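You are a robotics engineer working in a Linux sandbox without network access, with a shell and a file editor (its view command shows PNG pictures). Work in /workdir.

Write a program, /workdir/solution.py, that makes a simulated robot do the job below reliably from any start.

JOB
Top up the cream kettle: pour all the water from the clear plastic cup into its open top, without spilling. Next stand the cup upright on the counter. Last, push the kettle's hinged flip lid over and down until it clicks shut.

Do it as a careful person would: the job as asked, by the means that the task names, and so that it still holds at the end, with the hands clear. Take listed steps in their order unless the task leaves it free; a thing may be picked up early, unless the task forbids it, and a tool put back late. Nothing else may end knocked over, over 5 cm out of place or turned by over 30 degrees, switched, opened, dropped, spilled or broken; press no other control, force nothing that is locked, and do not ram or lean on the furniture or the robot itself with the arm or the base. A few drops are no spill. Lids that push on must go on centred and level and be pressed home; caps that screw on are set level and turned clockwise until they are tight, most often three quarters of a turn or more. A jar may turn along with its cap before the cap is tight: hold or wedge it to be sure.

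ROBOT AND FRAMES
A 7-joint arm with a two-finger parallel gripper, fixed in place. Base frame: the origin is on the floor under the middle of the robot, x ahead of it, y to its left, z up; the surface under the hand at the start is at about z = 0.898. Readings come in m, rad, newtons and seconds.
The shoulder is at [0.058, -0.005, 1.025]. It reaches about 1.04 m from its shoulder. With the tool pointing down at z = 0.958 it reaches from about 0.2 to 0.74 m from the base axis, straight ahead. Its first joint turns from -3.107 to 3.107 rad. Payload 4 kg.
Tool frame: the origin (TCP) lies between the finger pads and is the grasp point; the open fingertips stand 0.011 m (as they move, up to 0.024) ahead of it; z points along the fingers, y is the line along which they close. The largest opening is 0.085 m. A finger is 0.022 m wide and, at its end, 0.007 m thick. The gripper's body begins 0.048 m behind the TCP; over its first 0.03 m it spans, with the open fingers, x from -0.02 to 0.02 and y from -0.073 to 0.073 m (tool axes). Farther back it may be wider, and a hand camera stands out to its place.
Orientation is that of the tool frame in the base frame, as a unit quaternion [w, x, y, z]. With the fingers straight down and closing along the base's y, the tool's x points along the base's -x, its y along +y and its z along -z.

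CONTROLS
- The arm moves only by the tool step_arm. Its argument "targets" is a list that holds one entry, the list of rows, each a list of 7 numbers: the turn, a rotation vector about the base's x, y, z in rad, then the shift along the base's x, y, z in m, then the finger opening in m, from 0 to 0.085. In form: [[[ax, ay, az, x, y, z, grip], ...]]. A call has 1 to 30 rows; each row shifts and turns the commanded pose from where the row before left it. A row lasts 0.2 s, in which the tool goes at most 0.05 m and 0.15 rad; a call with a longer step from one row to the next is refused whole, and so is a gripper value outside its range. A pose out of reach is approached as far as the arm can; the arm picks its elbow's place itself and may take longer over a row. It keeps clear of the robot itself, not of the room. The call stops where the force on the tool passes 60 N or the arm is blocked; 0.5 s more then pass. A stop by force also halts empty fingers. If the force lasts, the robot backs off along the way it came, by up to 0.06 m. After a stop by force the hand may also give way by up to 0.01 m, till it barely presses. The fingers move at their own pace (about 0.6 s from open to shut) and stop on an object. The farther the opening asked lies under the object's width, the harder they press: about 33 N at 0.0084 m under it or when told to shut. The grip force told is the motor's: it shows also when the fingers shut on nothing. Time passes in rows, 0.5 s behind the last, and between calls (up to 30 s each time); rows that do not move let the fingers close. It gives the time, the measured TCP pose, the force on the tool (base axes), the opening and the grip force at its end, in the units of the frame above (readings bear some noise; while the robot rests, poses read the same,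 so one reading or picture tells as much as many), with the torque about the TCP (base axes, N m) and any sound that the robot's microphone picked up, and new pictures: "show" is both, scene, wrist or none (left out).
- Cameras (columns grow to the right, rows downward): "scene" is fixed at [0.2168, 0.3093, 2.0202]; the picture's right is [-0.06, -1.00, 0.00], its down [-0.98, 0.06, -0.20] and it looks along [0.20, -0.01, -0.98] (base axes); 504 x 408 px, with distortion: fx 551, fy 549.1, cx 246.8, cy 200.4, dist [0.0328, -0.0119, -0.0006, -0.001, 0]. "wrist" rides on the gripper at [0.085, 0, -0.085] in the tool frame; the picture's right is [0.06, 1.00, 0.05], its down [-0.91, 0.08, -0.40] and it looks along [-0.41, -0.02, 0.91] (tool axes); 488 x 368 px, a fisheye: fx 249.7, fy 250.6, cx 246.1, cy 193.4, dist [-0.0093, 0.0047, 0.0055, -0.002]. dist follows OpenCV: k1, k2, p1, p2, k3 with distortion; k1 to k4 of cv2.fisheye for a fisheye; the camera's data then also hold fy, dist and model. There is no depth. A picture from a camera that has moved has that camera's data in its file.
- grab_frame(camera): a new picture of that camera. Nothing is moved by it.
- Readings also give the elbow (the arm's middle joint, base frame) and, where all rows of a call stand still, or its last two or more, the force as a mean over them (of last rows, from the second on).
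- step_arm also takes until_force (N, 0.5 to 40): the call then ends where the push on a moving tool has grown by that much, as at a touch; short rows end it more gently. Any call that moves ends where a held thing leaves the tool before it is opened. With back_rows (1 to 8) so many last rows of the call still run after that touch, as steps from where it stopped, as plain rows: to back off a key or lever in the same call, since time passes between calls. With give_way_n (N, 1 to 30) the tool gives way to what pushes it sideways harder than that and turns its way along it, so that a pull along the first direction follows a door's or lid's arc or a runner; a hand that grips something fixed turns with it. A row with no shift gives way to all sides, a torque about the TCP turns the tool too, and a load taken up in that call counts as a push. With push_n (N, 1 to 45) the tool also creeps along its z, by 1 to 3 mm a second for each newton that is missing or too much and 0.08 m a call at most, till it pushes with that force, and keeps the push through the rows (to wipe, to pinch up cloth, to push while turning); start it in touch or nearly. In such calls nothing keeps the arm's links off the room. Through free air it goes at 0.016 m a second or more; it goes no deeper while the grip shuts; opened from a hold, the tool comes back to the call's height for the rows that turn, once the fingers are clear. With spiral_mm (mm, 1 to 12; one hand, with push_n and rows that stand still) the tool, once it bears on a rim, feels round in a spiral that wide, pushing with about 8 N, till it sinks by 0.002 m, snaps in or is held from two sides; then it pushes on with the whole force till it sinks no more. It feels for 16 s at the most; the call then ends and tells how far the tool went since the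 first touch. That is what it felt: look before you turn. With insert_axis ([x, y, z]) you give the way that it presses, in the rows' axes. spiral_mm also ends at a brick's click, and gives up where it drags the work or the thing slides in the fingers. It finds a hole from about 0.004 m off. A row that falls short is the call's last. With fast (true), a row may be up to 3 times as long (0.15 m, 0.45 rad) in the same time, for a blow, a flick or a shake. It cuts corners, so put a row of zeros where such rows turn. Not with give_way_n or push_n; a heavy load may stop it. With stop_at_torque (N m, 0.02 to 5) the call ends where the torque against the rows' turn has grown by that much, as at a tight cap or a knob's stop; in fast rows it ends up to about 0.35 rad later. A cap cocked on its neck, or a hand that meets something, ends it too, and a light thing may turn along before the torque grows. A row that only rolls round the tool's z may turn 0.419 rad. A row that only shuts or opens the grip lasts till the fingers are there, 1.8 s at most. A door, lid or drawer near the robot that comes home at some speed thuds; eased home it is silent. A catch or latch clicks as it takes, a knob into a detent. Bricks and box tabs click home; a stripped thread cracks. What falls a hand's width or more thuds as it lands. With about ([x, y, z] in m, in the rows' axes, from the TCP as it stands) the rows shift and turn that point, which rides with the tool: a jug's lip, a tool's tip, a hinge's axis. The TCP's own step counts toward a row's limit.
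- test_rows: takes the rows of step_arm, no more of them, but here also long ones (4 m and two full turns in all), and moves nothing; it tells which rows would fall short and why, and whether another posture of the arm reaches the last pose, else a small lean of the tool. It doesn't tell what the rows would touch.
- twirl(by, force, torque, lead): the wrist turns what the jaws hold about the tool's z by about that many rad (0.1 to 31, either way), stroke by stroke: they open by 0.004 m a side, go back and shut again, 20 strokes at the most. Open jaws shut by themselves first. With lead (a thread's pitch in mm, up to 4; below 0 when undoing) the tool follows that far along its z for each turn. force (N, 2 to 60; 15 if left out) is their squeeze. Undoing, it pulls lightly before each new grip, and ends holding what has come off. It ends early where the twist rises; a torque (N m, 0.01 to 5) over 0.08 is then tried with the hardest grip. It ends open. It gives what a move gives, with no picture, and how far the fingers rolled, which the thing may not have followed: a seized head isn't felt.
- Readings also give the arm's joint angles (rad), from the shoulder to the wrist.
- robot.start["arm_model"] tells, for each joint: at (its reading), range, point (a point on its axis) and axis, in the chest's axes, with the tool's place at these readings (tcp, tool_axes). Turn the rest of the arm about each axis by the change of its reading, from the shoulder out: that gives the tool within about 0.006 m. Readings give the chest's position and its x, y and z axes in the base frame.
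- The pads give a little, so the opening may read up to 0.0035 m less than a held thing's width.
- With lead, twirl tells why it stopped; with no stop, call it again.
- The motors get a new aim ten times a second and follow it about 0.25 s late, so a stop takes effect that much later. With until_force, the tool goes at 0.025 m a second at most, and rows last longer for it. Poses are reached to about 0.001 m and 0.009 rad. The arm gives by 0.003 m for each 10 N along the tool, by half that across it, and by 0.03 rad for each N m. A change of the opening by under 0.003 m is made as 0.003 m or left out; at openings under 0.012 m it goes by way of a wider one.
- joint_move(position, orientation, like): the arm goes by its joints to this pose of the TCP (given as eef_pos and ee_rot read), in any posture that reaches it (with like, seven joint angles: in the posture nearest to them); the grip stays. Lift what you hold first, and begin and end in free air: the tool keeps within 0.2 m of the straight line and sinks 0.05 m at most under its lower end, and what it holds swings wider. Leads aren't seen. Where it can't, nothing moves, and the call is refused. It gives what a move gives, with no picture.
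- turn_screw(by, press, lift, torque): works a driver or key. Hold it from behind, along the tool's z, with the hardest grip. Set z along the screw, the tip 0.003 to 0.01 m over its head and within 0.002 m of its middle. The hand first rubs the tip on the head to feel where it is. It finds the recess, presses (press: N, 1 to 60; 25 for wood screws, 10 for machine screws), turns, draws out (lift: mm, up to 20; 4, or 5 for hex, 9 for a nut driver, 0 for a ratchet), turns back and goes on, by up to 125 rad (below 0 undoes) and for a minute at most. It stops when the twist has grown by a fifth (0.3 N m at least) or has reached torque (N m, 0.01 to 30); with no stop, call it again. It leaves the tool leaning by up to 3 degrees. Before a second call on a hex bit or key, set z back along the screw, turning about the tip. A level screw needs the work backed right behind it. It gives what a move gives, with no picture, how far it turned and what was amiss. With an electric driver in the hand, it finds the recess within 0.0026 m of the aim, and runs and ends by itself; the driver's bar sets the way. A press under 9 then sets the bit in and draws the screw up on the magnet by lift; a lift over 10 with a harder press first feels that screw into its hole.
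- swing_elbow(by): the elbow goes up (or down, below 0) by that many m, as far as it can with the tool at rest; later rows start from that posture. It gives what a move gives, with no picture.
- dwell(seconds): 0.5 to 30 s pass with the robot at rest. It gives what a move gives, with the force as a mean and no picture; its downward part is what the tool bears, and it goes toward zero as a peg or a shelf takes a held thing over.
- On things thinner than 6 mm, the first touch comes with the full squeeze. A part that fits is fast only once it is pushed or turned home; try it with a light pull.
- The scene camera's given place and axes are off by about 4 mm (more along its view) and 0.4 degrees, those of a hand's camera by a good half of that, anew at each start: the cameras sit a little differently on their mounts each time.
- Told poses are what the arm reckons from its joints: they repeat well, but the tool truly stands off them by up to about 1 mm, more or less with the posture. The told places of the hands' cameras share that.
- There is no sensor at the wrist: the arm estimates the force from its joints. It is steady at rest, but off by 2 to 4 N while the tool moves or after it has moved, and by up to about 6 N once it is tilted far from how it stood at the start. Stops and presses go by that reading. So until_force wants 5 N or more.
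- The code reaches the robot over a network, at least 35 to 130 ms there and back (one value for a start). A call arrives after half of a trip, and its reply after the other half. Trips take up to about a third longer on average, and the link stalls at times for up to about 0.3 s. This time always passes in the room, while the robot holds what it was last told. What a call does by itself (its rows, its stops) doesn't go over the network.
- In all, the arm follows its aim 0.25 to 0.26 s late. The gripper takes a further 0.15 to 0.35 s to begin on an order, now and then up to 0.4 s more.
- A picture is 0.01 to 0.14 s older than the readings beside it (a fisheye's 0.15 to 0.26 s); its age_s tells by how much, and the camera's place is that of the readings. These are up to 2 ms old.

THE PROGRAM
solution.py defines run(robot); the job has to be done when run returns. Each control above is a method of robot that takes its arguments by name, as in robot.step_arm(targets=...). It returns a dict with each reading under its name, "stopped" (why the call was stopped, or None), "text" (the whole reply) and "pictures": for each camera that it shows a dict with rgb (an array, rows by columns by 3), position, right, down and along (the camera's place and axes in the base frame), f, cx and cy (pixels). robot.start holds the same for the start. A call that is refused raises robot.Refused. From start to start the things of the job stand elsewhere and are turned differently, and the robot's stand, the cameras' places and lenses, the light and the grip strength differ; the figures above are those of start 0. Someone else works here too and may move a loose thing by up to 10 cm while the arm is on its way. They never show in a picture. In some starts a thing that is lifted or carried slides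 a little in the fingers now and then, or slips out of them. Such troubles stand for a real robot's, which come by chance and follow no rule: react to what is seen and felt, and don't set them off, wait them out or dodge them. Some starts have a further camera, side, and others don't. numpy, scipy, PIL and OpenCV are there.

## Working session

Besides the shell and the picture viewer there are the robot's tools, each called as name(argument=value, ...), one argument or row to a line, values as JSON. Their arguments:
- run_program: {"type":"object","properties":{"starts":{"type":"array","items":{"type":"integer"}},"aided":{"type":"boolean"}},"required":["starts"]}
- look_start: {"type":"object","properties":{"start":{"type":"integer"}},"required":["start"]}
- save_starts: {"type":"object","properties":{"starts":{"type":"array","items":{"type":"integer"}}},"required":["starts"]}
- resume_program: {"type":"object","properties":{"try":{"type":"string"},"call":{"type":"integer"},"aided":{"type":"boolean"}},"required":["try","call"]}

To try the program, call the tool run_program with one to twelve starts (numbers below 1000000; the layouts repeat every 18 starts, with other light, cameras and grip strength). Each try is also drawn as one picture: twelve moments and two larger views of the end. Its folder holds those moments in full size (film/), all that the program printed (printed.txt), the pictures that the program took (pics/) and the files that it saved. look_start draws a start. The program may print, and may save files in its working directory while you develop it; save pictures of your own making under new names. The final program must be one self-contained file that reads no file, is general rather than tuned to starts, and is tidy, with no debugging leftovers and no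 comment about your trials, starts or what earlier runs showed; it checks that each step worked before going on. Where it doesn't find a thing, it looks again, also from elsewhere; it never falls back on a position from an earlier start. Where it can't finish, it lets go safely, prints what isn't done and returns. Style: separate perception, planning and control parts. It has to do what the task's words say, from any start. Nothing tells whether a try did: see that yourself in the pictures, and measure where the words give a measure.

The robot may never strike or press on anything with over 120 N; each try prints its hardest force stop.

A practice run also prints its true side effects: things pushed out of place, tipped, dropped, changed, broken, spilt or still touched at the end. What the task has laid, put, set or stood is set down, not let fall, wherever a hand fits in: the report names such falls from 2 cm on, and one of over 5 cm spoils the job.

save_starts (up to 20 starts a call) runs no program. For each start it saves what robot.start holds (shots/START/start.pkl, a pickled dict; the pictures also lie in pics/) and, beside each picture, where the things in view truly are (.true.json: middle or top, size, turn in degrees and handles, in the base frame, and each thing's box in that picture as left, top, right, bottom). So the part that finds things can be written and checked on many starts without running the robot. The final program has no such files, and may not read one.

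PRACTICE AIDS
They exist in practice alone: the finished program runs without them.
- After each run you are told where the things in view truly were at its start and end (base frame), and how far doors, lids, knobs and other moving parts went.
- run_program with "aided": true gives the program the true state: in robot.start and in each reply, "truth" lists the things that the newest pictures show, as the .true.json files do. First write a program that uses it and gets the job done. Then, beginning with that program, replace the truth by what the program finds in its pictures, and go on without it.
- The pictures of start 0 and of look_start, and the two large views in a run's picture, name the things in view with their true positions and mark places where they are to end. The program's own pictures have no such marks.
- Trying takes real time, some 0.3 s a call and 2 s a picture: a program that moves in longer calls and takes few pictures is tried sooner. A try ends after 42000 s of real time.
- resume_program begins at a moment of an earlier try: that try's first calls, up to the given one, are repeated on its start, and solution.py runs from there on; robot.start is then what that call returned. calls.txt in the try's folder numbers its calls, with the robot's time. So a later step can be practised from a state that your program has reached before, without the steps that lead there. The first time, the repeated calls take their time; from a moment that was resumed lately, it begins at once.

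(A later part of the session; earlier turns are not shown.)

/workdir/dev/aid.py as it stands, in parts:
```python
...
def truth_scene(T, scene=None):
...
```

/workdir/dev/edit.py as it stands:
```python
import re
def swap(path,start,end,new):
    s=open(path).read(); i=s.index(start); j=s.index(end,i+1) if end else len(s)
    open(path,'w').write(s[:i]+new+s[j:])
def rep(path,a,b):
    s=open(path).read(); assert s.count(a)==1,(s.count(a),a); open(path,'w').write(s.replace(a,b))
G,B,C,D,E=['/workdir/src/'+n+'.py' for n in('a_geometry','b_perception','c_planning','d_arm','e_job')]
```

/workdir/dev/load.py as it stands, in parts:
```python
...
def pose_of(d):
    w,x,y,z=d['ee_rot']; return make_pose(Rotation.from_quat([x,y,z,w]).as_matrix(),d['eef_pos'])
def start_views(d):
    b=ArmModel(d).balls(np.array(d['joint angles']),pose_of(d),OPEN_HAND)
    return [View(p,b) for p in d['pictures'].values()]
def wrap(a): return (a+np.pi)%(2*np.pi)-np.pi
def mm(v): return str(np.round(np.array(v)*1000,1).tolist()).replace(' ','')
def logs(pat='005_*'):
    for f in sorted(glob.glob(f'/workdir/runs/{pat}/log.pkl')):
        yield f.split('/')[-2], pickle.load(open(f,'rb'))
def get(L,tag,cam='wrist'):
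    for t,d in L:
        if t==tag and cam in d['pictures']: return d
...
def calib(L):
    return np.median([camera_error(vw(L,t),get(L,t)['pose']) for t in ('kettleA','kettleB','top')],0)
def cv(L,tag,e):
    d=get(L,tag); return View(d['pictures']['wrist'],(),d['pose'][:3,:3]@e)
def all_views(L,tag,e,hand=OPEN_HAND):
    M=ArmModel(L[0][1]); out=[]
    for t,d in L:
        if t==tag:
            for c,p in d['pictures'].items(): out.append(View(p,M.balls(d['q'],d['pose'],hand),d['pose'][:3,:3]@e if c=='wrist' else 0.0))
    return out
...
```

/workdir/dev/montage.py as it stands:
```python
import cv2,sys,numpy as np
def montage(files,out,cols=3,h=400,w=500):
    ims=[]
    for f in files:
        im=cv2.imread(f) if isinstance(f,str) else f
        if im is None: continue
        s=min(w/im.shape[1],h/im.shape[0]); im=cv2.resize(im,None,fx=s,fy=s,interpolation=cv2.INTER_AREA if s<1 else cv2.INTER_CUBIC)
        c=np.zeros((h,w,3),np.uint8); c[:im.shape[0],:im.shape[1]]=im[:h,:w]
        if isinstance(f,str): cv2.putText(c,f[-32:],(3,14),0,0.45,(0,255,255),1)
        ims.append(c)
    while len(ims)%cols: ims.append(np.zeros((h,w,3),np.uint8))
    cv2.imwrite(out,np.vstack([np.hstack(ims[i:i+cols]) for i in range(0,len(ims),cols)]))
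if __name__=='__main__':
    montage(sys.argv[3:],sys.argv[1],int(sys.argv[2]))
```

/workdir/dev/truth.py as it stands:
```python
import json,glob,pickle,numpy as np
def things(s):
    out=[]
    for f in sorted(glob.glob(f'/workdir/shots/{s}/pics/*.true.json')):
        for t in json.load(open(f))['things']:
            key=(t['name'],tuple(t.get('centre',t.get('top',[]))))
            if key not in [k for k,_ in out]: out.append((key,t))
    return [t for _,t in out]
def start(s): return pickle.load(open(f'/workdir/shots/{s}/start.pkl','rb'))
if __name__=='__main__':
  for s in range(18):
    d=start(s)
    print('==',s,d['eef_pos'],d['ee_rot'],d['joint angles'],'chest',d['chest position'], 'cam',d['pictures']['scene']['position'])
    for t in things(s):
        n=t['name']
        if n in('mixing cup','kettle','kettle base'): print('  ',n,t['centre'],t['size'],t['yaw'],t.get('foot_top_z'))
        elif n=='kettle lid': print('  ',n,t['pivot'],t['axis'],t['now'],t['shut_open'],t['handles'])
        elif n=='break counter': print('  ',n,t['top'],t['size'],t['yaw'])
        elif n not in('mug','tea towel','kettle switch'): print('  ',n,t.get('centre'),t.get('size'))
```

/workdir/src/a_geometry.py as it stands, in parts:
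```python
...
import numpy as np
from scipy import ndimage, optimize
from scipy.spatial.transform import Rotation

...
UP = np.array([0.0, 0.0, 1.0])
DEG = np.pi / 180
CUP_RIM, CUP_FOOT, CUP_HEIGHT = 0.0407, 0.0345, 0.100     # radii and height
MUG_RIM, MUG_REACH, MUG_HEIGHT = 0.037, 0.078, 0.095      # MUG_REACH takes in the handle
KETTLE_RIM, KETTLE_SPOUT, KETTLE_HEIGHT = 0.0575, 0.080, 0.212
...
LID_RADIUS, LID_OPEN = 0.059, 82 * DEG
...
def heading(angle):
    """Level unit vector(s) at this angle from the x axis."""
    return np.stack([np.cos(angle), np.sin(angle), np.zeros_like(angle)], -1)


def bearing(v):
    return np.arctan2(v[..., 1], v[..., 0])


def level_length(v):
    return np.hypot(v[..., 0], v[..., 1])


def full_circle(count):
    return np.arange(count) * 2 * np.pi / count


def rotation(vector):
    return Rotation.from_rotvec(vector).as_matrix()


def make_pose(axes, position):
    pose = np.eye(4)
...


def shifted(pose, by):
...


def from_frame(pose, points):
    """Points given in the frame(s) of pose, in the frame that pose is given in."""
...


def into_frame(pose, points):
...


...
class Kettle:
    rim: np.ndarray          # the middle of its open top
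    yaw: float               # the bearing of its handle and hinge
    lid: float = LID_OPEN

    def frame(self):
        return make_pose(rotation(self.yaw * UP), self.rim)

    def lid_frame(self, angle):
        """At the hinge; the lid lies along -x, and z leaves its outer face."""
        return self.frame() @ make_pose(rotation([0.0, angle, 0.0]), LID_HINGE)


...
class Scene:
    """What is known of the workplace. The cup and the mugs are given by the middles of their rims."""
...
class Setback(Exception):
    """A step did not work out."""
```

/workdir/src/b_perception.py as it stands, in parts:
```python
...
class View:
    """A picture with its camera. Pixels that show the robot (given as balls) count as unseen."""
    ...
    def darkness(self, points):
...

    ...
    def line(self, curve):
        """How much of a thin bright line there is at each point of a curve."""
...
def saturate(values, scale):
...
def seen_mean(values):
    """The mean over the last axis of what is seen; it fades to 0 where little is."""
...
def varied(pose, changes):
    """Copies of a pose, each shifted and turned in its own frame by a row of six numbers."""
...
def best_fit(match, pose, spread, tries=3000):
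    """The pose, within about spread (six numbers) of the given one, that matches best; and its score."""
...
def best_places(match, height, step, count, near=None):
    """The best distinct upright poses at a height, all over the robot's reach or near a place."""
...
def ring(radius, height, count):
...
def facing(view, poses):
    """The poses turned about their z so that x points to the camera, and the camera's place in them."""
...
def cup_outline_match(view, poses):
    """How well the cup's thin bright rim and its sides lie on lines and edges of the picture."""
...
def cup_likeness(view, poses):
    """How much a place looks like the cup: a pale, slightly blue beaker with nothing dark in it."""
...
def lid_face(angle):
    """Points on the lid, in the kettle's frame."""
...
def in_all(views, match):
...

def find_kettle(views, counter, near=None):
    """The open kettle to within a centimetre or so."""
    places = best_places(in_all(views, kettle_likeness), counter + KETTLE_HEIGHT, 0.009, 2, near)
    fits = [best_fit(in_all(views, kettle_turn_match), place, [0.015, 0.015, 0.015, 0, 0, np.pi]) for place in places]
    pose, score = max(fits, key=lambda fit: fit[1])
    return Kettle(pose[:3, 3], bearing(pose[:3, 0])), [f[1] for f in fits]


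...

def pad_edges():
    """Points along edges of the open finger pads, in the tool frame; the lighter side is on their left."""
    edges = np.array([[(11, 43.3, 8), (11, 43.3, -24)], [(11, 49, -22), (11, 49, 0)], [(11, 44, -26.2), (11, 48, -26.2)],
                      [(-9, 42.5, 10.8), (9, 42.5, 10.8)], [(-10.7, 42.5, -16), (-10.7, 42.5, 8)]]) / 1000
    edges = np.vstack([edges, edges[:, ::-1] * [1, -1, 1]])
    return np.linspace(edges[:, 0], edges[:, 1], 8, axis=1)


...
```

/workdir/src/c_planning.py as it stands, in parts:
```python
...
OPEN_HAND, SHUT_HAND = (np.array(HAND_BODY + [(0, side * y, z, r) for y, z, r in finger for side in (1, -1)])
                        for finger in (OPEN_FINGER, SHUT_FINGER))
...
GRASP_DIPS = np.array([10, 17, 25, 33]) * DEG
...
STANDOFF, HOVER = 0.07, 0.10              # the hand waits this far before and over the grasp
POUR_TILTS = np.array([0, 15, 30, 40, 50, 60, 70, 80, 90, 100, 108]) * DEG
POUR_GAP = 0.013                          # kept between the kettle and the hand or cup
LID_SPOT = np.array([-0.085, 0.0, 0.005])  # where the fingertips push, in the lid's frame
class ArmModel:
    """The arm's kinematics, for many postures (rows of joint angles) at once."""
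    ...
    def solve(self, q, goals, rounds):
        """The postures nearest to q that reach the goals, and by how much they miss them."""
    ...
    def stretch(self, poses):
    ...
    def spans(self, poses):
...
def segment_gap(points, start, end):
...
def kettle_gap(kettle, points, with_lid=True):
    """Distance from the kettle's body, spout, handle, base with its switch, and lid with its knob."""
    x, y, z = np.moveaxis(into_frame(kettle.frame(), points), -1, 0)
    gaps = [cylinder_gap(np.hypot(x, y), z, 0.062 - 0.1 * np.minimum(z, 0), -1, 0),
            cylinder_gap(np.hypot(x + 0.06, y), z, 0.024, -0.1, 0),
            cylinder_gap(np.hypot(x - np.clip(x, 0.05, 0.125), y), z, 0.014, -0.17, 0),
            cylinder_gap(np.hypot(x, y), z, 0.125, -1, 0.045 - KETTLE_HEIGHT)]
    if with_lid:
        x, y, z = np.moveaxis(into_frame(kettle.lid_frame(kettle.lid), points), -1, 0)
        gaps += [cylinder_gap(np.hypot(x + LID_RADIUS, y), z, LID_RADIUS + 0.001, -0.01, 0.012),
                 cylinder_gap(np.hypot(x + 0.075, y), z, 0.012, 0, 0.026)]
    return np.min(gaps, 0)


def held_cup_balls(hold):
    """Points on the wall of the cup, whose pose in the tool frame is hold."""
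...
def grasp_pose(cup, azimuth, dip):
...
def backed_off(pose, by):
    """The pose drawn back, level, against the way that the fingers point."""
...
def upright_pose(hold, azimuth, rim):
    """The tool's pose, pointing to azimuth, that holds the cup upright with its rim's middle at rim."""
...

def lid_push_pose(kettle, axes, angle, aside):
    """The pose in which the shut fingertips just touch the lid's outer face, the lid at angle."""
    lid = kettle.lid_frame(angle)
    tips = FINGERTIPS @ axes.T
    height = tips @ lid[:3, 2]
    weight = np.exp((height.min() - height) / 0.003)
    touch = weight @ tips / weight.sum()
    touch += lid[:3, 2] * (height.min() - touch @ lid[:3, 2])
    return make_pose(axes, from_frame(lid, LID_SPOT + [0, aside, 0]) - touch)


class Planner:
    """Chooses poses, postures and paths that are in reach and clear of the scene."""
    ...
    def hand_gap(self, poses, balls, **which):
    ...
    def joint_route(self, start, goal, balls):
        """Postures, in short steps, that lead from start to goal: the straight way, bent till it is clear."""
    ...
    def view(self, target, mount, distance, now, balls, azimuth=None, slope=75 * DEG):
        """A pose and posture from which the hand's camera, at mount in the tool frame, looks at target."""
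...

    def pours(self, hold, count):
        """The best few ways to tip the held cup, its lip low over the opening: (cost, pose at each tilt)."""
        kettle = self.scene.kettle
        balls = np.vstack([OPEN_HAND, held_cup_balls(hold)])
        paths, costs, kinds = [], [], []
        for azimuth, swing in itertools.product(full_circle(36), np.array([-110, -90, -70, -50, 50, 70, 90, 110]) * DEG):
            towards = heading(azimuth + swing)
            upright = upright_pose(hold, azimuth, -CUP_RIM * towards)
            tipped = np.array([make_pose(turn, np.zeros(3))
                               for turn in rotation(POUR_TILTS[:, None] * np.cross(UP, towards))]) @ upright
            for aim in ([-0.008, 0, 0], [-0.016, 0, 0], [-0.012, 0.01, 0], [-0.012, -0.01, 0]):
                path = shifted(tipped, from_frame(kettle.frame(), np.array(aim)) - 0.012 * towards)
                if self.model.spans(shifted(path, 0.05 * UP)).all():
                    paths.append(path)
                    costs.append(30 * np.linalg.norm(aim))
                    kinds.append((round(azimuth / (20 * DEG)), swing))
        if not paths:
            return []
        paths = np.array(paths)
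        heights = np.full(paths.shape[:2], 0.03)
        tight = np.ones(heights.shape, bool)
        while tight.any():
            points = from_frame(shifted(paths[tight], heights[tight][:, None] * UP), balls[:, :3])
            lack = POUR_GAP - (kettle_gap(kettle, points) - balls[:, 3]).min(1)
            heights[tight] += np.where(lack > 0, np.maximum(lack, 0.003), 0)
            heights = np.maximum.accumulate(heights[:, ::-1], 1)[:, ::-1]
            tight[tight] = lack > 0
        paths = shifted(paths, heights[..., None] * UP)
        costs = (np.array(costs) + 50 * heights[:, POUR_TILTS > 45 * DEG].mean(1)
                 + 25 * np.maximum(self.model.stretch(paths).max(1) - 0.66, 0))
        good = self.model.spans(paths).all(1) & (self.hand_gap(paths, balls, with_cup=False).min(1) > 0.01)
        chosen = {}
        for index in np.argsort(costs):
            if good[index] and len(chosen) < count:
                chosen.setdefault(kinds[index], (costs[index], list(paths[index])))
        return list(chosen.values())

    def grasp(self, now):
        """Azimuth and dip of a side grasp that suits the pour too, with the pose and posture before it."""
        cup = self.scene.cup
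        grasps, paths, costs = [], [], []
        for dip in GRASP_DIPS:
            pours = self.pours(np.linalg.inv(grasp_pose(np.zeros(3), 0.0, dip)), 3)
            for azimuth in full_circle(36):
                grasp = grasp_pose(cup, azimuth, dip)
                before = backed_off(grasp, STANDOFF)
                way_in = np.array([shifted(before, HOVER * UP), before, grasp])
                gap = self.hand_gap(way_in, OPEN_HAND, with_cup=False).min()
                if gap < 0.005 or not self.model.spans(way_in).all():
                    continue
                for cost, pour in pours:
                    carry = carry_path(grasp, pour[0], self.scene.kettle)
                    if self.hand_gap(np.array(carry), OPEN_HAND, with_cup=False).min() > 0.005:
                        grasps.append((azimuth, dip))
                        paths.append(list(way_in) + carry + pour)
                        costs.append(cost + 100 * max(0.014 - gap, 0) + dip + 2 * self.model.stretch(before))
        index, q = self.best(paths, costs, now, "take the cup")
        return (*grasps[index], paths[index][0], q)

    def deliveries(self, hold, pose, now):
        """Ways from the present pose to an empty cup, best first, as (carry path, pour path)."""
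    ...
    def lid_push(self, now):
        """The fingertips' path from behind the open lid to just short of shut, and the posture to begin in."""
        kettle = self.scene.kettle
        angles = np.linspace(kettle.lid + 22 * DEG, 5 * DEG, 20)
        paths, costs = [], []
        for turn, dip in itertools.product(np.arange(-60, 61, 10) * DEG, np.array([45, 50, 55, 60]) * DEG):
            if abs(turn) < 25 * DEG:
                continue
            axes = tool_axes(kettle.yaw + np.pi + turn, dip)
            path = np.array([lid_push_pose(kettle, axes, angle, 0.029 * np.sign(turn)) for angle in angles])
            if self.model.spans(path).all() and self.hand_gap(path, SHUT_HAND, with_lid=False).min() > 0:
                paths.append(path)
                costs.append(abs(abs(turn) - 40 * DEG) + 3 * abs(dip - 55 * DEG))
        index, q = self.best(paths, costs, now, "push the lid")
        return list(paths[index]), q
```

View /workdir/dev/z.png

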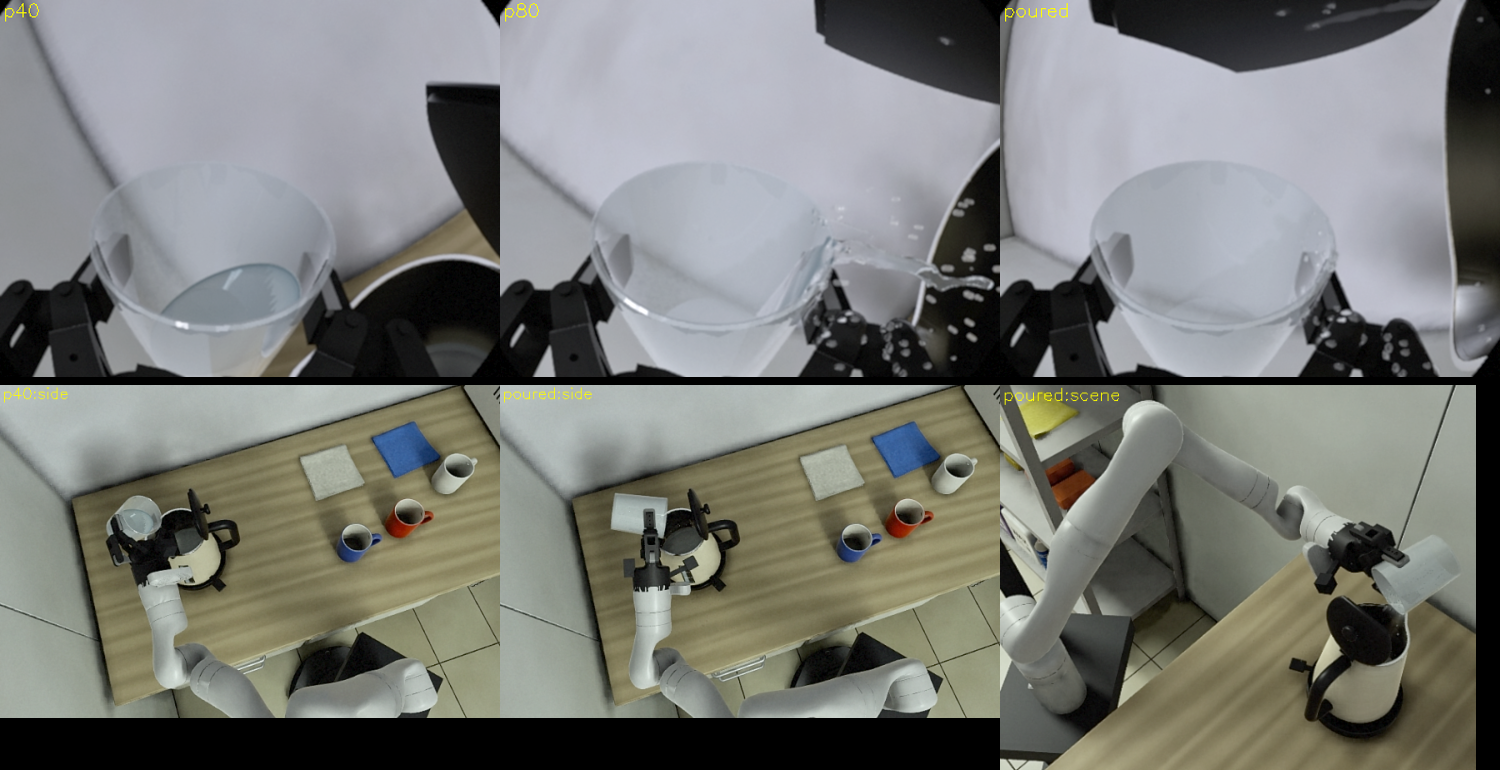

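```bash
cd /workdir && cat > dev/e.py <<'EOF'
from edit import *
rep(G,'from scipy import ndimage, optimize\n','')
rep(G,'    lid: float = LID_OPEN\n','')
rep(C,'kettle.lid_frame(kettle.lid)','kettle.lid_frame(LID_OPEN)')
rep(C,'kettle.lid + 22','LID_OPEN + 22')
swap(B,'def find_kettle','def pad_edges','''def best_fits(match, height, step, count, near, spread, tries):
    """The best fits round the best places, as (pose, score), best first."""
    fits = [best_fit(match, place, spread, tries) for place in best_places(match, height, step, count, near)]
    return sorted(fits, key=lambda fit: -fit[1])


def kettle_guesses(views, counter, near=None):
    """Where the open kettle may be, to a centimetre or two, as (pose, score), best first."""
    places = best_places(in_all(views, kettle_likeness), counter + KETTLE_HEIGHT, 0.009, 4, near)
    fits = [best_fit(in_all(views, kettle_turn_match), place, [0.02, 0.02, 0.012, 0, 0, np.pi]) for place in places]
    return sorted((fit for fit in fits if fit[1] > 0.4), key=lambda fit: -fit[1])


def measure_kettle(views, counter, near):
    """The open kettle, measured in the first view, a close one from above; or None."""
    fits = [best_fit(in_all(views[:1], kettle_rim_match), pose, [0.025, 0.025, 0.025, 0, 0, 0.2])
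            for pose, _ in kettle_guesses(views, counter, near)]
    pose, score = max(fits, key=lambda fit: fit[1], default=(None, 0))
    return Kettle.at(pose) if score > 0.34 else None


def kettle_has_moved(views, scene):
    kettle = scene.kettle
    staying = best_fit(in_all(views, kettle_turn_match), kettle.frame(), [0.012, 0.012, 0.015, 0, 0, 0.12])[1]
    return any(score > staying + 0.08 for _, score in kettle_guesses(views, scene.counter, kettle.rim))


def lid_is_down(view, kettle):
    """Seen from above, the black lid covers the kettle's top, bright rim and all."""
    sides = heading(np.r_[70:131:10, 230:291:10] * DEG)
    cover = np.vstack([lid_face(0.0), 0.05 * sides])
    rim = best_fit(in_all([view], kettle_rim_match), kettle.frame(), [0.004, 0.004, 0.004, 0, 0, 0.04], 300)[1]
    return seen_mean(view.darkness(from_frame(kettle.frame(), cover))) > 0.7 and rim < 0.28


def beaker_guesses(views, likeness, height, count, near=None):
    """The likeliest rims of cups or mugs, as (middle, score), best first."""
    match = in_all(views, likeness)
    fits = [best_fit(match, place, [0.01, 0.01, 0.012, 0, 0, 0], 300)
            for place in best_places(match, height, 0.005, count, near)]
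    return sorted(((np.append(pose[:2, 3], height), score) for pose, score in fits), key=lambda fit: -fit[1])


def find_mugs(views, scene):
    return [rim for rim, score in beaker_guesses(views, mug_likeness, scene.counter + MUG_HEIGHT, 6)
            if score > 0.36 and level_length(rim - scene.kettle.rim) > 0.12 and level_length(rim - scene.cup) > 0.06]


def measure_cup(view, guesses):
    """The middle of the standing cup's rim, measured in a close view near one of the guesses; or None."""
    found, best = None, 0.72
    for guess in guesses:
        pose, outline = best_fit(lambda poses: cup_outline_match(view, poses), make_pose(np.eye(3), guess),
                                 [0.013, 0.013, 0.007, 0, 0, 0])
        likeness = cup_likeness(view, pose[None])[0]
        if outline > 0.5 and likeness > 0.1 and outline + likeness / 2 > best:
            found, best = pose[:3, 3], outline + likeness / 2
    return found


def measure_held_cup(view, expected):
    """The pose of the cup, which may have slid or swung between the fingers; or None."""
    fits = [best_fit(lambda poses: cup_outline_match(view, poses), expected, spread, tries) for spread, tries in (
        ([0.003, 0.002, 0.005, 0.02, 0.04, 0], 1000), ([0.014, 0.003, 0.025, 0.03, 0.25, 0], 8000))]
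    pose, score = fits[int(fits[1][1] > fits[0][1] + 0.02)]
    return pose if score > 0.3 else None


def water_line(view, cup):
    """How clearly the dark edge of a water surface runs round the far wall of the upright cup."""
    depths = np.arange(0.015, 0.088, 0.0004)[:, None, None]
    radii = CUP_RIM - 0.002 + (CUP_FOOT - CUP_RIM) * depths / CUP_HEIGHT
    arcs = from_frame(facing(view, cup[None])[0], heading(np.linspace(125, 235, 30) * DEG) * radii - UP * depths)
    return seen_mean(saturate(-view.line(arcs), 0.015)).max()


''')
swap(B,'def best_fits','def kettle_guesses','')
rep(G,'''    def frame(self):''','''    @classmethod
    def at(cls, pose):
        return cls(pose[:3, 3], bearing(pose[:3, 0]))

    def frame(self):''')
EOF
cd dev && python3 e.py && cat > t.py <<'EOF'
from load import *
for n,L in logs():
    sc=truth_scene(things(int(n[9:])%18)); e=calib(L); k=sc.kettle
    hold=np.linalg.inv(get(L,'in')['pose'])@make_pose(rotation(UP*bearing(get(L,'in')['pose'][:3,2])),sc.cup)
    o=[]
    for tag in ('lifted','crest','carried','righted','back'):
        v=cv(L,tag,e); d=get(L,tag); t=time.time()
        p=measure_held_cup(v,d['pose']@hold); hold=np.linalg.inv(d['pose'])@p
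        o+=[tag,'%.2f'%water_line(v,p)]
    print(n,*o,'%.2f'%(time.time()-t))
    o=[]
    for tag in('kettleA','lid0','lid1','end','shut'):
        v=all_views(L,tag,e,OPEN_HAND if tag=='kettleA' else SHUT_HAND)[-1]
        o+=[tag,lid_is_down(v,k),'%.2f'%best_fit(in_all([v], kettle_rim_match), k.frame(), [0.004, 0.004, 0.004, 0, 0, 0.04], 300)[1],'%.2f'%seen_mean(v.darkness(from_frame(k.frame(),lid_face(0.))))]
    print('    ',*o)
    m=measure_kettle(all_views(L,'kettleA',e)[::-1],0.898,k.rim+[0.05,0.05,0])
    V=all_views(L,'crest',e); o=[]
    for sh in (0,0.02,0.03,0.05,0.1):
        o+=[sum(kettle_has_moved(V,Scene(sc.counter,Kettle(k.rim+sh*heading(a),k.yaw))) for a in full_circle(3))]
    v=cv(L,'placed',e); c=measure_cup(v,[sc.cup]); P=make_pose(np.eye(3),c)[None]
    print('    ',mm(m.rim-k.rim),'moved',o,'placed',mm(c-sc.cup),cup_outline_match(v,P),cup_likeness(v,P),'%.2f %.2f'%(water_line(v,P[0]),water_line(cv(L,'hover',e),P[0])))
EOF
python3 t.py
```

```text
005_start0 lifted 0.84 crest 0.75 carried 0.80 righted 0.09 back 0.12 0.11
     kettleA False 0.48 1.00 lid0 False 0.34 1.00 lid1 True 0.26 1.00 end False 0.45 1.00 shut False 0.28 1.00
     [-3.0,0.3,0.9] moved [0, 0, 3, 3, 3] placed [-0.2,-0.2,-0.2] [0.8] [0.51] 0.11 0.81
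005_start13 lifted 0.79 crest 0.77 carried 0.77 righted 0.11 back 0.07 0.10
     kettleA False 0.45 0.96 lid0 False 0.33 0.94 lid1 False 0.28 1.00 end False 0.41 0.98 shut True 0.26 1.00
     [-2.2,-0.9,0.3] moved [0, 0, 2, 3, 3] placed [-1.4,1.4,0.6] [0.7] [0.5] 0.10 0.79
005_start2 lifted 0.84 crest 0.29 carried 0.81 righted 0.07 back 0.10 0.10
     kettleA False 0.48 1.00 lid0 False 0.36 1.00 lid1 True 0.25 1.00 end False 0.46 0.78 shut True 0.28 1.00
     [-0.9,1.5,1.5] moved [0, 0, 2, 3, 3] placed [-1.6,0.8,1.5] [0.76] [0.71] 0.09 0.74
005_start3 lifted 0.84 crest 0.81 carried 0.84 righted 0.12 back 0.10 0.12
     kettleA False 0.47 1.00 lid0 False 0.35 1.00 lid1 False 0.29 1.00 end False 0.44 0.78 shut False 0.34 1.00
     [0.1,0.0,-1.6] moved [0, 0, 1, 3, 3] placed [0.7,-0.8,1.0] [0.82] [0.71] 0.10 0.82
005_start5 lifted 0.78 crest 0.72 carried 0.71 righted 0.04 back 0.04 0.12
     kettleA False 0.44 0.97 lid0 False 0.28 1.00 lid1 True 0.23 1.00 end False 0.42 0.88 shut True 0.28 1.00
     [-0.0,2.0,-0.7] moved [0, 0, 1, 3, 3] placed [-2.6,2.8,1.2] [0.77] [0.78] 0.06 0.76
005_start8 lifted 0.85 crest 0.80 carried 0.75 righted 0.10 back 0.13 0.10
     kettleA False 0.50 1.00 lid0 False 0.37 1.00 lid1 True 0.23 1.00 end False 0.47 0.88 shut True 0.27 1.00
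     [1.5,0.9,0.8] moved [0, 0, 3, 3, 3] placed [3.7,1.0,1.7] [0.83] [0.76] 0.15 0.64
```

```bash
cd /workdir && cat > dev/e.py <<'EOF'
from edit import *
swap(B,'def lid_is_down','def beaker_guesses','''def lid_is_down(view, kettle):
    """Seen from the side and above, the kettle's top is black and nothing black stands over it."""
    lying, standing = (seen_mean(view.darkness(from_frame(kettle.frame(), points))) for points in (
        lid_face(0.0), lid_face(LID_OPEN)[lid_face(LID_OPEN)[:, 2] > LID_RADIUS]))
    return lying > 0.8 and standing < 0.6


''')
swap(C,'    def pours(self','    def grasp(self','''    def pours(self, hold, count):
        """The best few ways to tip the held cup, its lip low over the opening: (cost, pose at each tilt)."""
        kettle = self.scene.kettle
        balls = np.vstack([OPEN_HAND, held_cup_balls(hold)])
        paths, costs, kinds = [], [], []
        for azimuth, swing in itertools.product(full_circle(36), POUR_SWINGS):
            towards = heading(azimuth + swing)
            tipped = varied(np.eye(4), POUR_TILTS[:, None] * np.r_[0, 0, 0, np.cross(UP, towards)])
            tipped = shifted(tipped @ upright_pose(hold, azimuth, -CUP_RIM * towards), -STREAM_THROW * towards)
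            fingers = from_frame(tipped[POUR_TILTS > 45 * DEG], OPEN_HAND[:, :3])
            stream_gap = (segment_gap(fingers, 0 * UP, -UP) - OPEN_HAND[:, 3]).min()
            for aim in POUR_AIMS:
                path = shifted(tipped, from_frame(kettle.frame(), aim))
                if self.model.spans(shifted(path, 0.05 * UP)).all():
                    paths.append(path)
                    costs.append(30 * np.linalg.norm(aim) + 150 * max(0.022 - stream_gap, 0))
                    kinds.append((round(azimuth / (20 * DEG)), swing))
        if not paths:
            return []
        paths, heights = raised_clear(np.array(paths), balls, kettle)
        costs = (np.array(costs) + 50 * heights[:, POUR_TILTS > 45 * DEG].mean(1)
                 + 25 * np.maximum(self.model.stretch(paths).max(1) - 0.66, 0))
        good = self.model.spans(paths).all(1) & (self.hand_gap(paths, balls, with_cup=False).min(1) > 0.01)
        chosen = {}
        for index in np.argsort(costs):
            if good[index] and len(chosen) < count:
                chosen.setdefault(kinds[index], (costs[index], list(paths[index])))
        return list(chosen.values())

''')
rep(C,'def lid_push_pose','''def raised_clear(paths, balls, kettle):
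    """Paths raised till the balls clear the kettle, so that they only ever sink; and the heights added."""
    heights = np.full(paths.shape[:2], 0.03)
    tight = np.ones(heights.shape, bool)
    while tight.any():
        points = from_frame(shifted(paths[tight], heights[tight][:, None] * UP), balls[:, :3])
        lack = POUR_GAP - (kettle_gap(kettle, points) - balls[:, 3]).min(1)
        heights[tight] += np.where(lack > 0, np.maximum(lack, 0.003), 0)
        heights = np.maximum.accumulate(heights[:, ::-1], 1)[:, ::-1]
        tight[tight] = lack > 0
    return shifted(paths, heights[..., None] * UP), heights


def lid_push_pose''')
rep(C,'POUR_GAP = 0.013 ','''POUR_SWINGS = np.array([-105, -90, -75, -60, -45, 45, 60, 75, 90, 105]) * DEG    # of the lip from the fingers' way
POUR_AIMS = np.array([(-0.008, 0, 0), (-0.016, 0, 0), (-0.012, 0.01, 0), (-0.012, -0.01, 0)])    # in the kettle's frame
STREAM_THROW = 0.012                      # the water comes down this far ahead of the lip
POUR_GAP = 0.013 ''')
EOF
cd dev && python3 e.py && cat > t.py <<'EOF'
from load import *
for n,L in logs():
    sc=truth_scene(things(int(n[9:])%18)); e=calib(L); k=sc.kettle; o=[]
    for tag in('kettleB','shut'):
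        v=all_views(L,tag,e,OPEN_HAND if tag=='kettleB' else SHUT_HAND)[-1]
        o+=[tag,lid_is_down(v,k),'%.2f'%seen_mean(v.darkness(from_frame(k.frame(),lid_face(LID_OPEN)[lid_face(LID_OPEN)[:, 2] > LID_RADIUS])))]
    print(n,*o)
for dip in GRASP_DIPS[[0,2]]:
  for slide in (-0.008,0,0.008):
    hold=np.linalg.inv(grasp_pose(-UP*slide,0.0,dip)); o=[]
    for swing in POUR_SWINGS[5:]:
        towards = heading(swing)
        tipped = varied(np.eye(4), POUR_TILTS[:, None] * np.r_[0, 0, 0, np.cross(UP, towards)])
        tipped = shifted(tipped @ upright_pose(hold, 0., -CUP_RIM * towards), -STREAM_THROW * towards)
        fingers = from_frame(tipped[POUR_TILTS > 45 * DEG], OPEN_HAND[:, :3])
        o.append((segment_gap(fingers, 0 * UP, -UP) - OPEN_HAND[:, 3]).min())
    print(dip/DEG,slide,mm(o))
EOF
python3 t.py; cat > plan.py <<'EOF'
from load import *
def full_scene(s):
    a,b=truth_scene(things(s%18)),truth_scene(things(s%18+18)); sc=truth_scene(things(s))
    sc.mugs=[np.r_[m[:2],sc.counter+MUG_HEIGHT] for m,x in beaker_guesses(start_views(start(s)),mug_likeness,sc.counter+MUG_HEIGHT,3) if x>0.36] if len(sc.mugs)<3 else sc.mugs
    return sc
def plan(s,sc):
    d=start(s); M=ArmModel(d); P=Planner(M,sc); t=time.time()
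    mount=np.linalg.inv(pose_of(d))@View(d['pictures']['wrist']).pose
    pose,q0=P.view(sc.cup,mount,0.3,np.array([0.5,0.2,0,1.2,0,1.2,0]),OPEN_HAND,None,90*DEG)
    az,dip,pose,q=P.grasp(q0); P.joint_route(q0,q,OPEN_HAND); g=grasp_pose(sc.cup,az,dip)
    for p in (backed_off(g,STANDOFF),g): q=M.solve(q[None],p[None],8)[0][0]
    hold=np.linalg.inv(g)@make_pose(rotation(az*UP),sc.cup)
    D=P.deliveries(hold,shifted(g,0.015*UP),q)
    if not D: raise Setback('no delivery')
    pour=np.array(D[0][1]); rim=from_frame(pour@hold,ring(CUP_RIM,0,72)); i=rim[6,:,2].argmin()
    return 'az %.0f dip %.0f n %d swing %d paz %.0f'%(az/DEG,dip/DEG,len(D),wrap(i*5*DEG)/DEG,wrap(bearing(pour[0,:3,2])-sc.kettle.yaw)/DEG)+' lip '+mm(np.round(into_frame(sc.kettle.frame(),rim[5,i]),3))+' st %.2f %.2f'%(M.stretch(backed_off(g,STANDOFF)),M.stretch(pour).max())+' %.1fs'%(time.time()-t)
if __name__=='__main__':
  for s in range(18):
    sc=full_scene(s)
    try: print(s,plan(s,sc))
    except Setback as e: print(s,'FAIL',e)
EOF
python3 plan.py
```

```text
005_start0 kettleB False 1.00 shut True 0.19
005_start13 kettleB False 0.92 shut True 0.09
005_start2 kettleB False 1.00 shut True 0.33
005_start3 kettleB False 0.89 shut True 0.02
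005_start5 kettleB False 0.89 shut True 0.20
005_start8 kettleB False 1.00 shut True 0.22
10.0 -0.008 [39.0,29.4,21.6,18.5,9.2]
10.0 0 [43.9,34.7,27.4,24.4,14.5]
10.0 0.008 [49.0,40.1,33.3,29.4,18.4]
25.0 -0.008 [43.3,33.4,24.5,18.9,6.2]
25.0 0 [48.1,38.5,30.0,23.1,11.4]
25.0 0.008 [53.1,43.8,35.7,27.6,14.4]
0 az 340 dip 10 n 12 swing -90 paz 83 lip [-24.0,-9.0,65.0] st 0.35 0.60 3.9s
1 az 0 dip 10 n 12 swing -59 paz 100 lip [-17.0,-8.0,75.0] st 0.31 0.60 4.0s
2 az 320 dip 10 n 11 swing -59 paz 106 lip [-16.0,-9.0,82.0] st 0.35 0.60 4.6s
3 az 20 dip 10 n 10 swing -90 paz 75 lip [-24.0,-7.0,65.0] st 0.30 0.60 3.8s
4 az 350 dip 10 n 13 swing -90 paz 85 lip [-24.0,-9.0,69.0] st 0.31 0.56 4.0s
5 az 310 dip 10 n 9 swing -75 paz 114 lip [-17.0,-8.0,84.0] st 0.33 0.46 4.6s
6 az 350 dip 10 n 13 swing -90 paz 83 lip [-24.0,-9.0,65.0] st 0.31 0.56 4.3s
7 az 330 dip 10 n 13 swing -59 paz 90 lip [-18.0,-6.0,75.0] st 0.36 0.60 4.2s
8 az 330 dip 10 n 11 swing -59 paz 93 lip [-18.0,-7.0,75.0] st 0.31 0.59 4.2s
9 az 320 dip 10 n 12 swing -59 paz 99 lip [-17.0,-8.0,72.0] st 0.34 0.58 4.1s
10 az 320 dip 10 n 14 swing -59 paz 96 lip [-18.0,-7.0,75.0] st 0.35 0.53 4.0s
11 az 340 dip 10 n 13 swing -75 paz 68 lip [-24.0,-9.0,54.0] st 0.31 0.53 4.4s
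12 az 340 dip 10 n 11 swing -75 paz 116 lip [-17.0,-8.0,86.0] st 0.33 0.55 3.7s
13 az 310 dip 10 n 13 swing -59 paz 32 lip [-19.0,6.0,50.0] st 0.36 0.52 5.4s
14 az 0 dip 10 n 12 swing -90 paz 71 lip [-19.0,4.0,66.0] st 0.32 0.59 4.2s
15 az 120 dip 17 n 10 swing -59 paz 97 lip [-18.0,-7.0,82.0] st 0.32 0.57 3.7s
16 az 30 dip 10 n 12 swing -90 paz 82 lip [-24.0,-8.0,65.0] st 0.30 0.59 3.9s
17 az 340 dip 10 n 11 swing -59 paz 99 lip [-17.0,-8.0,72.0] st 0.34 0.59 4.0s
```

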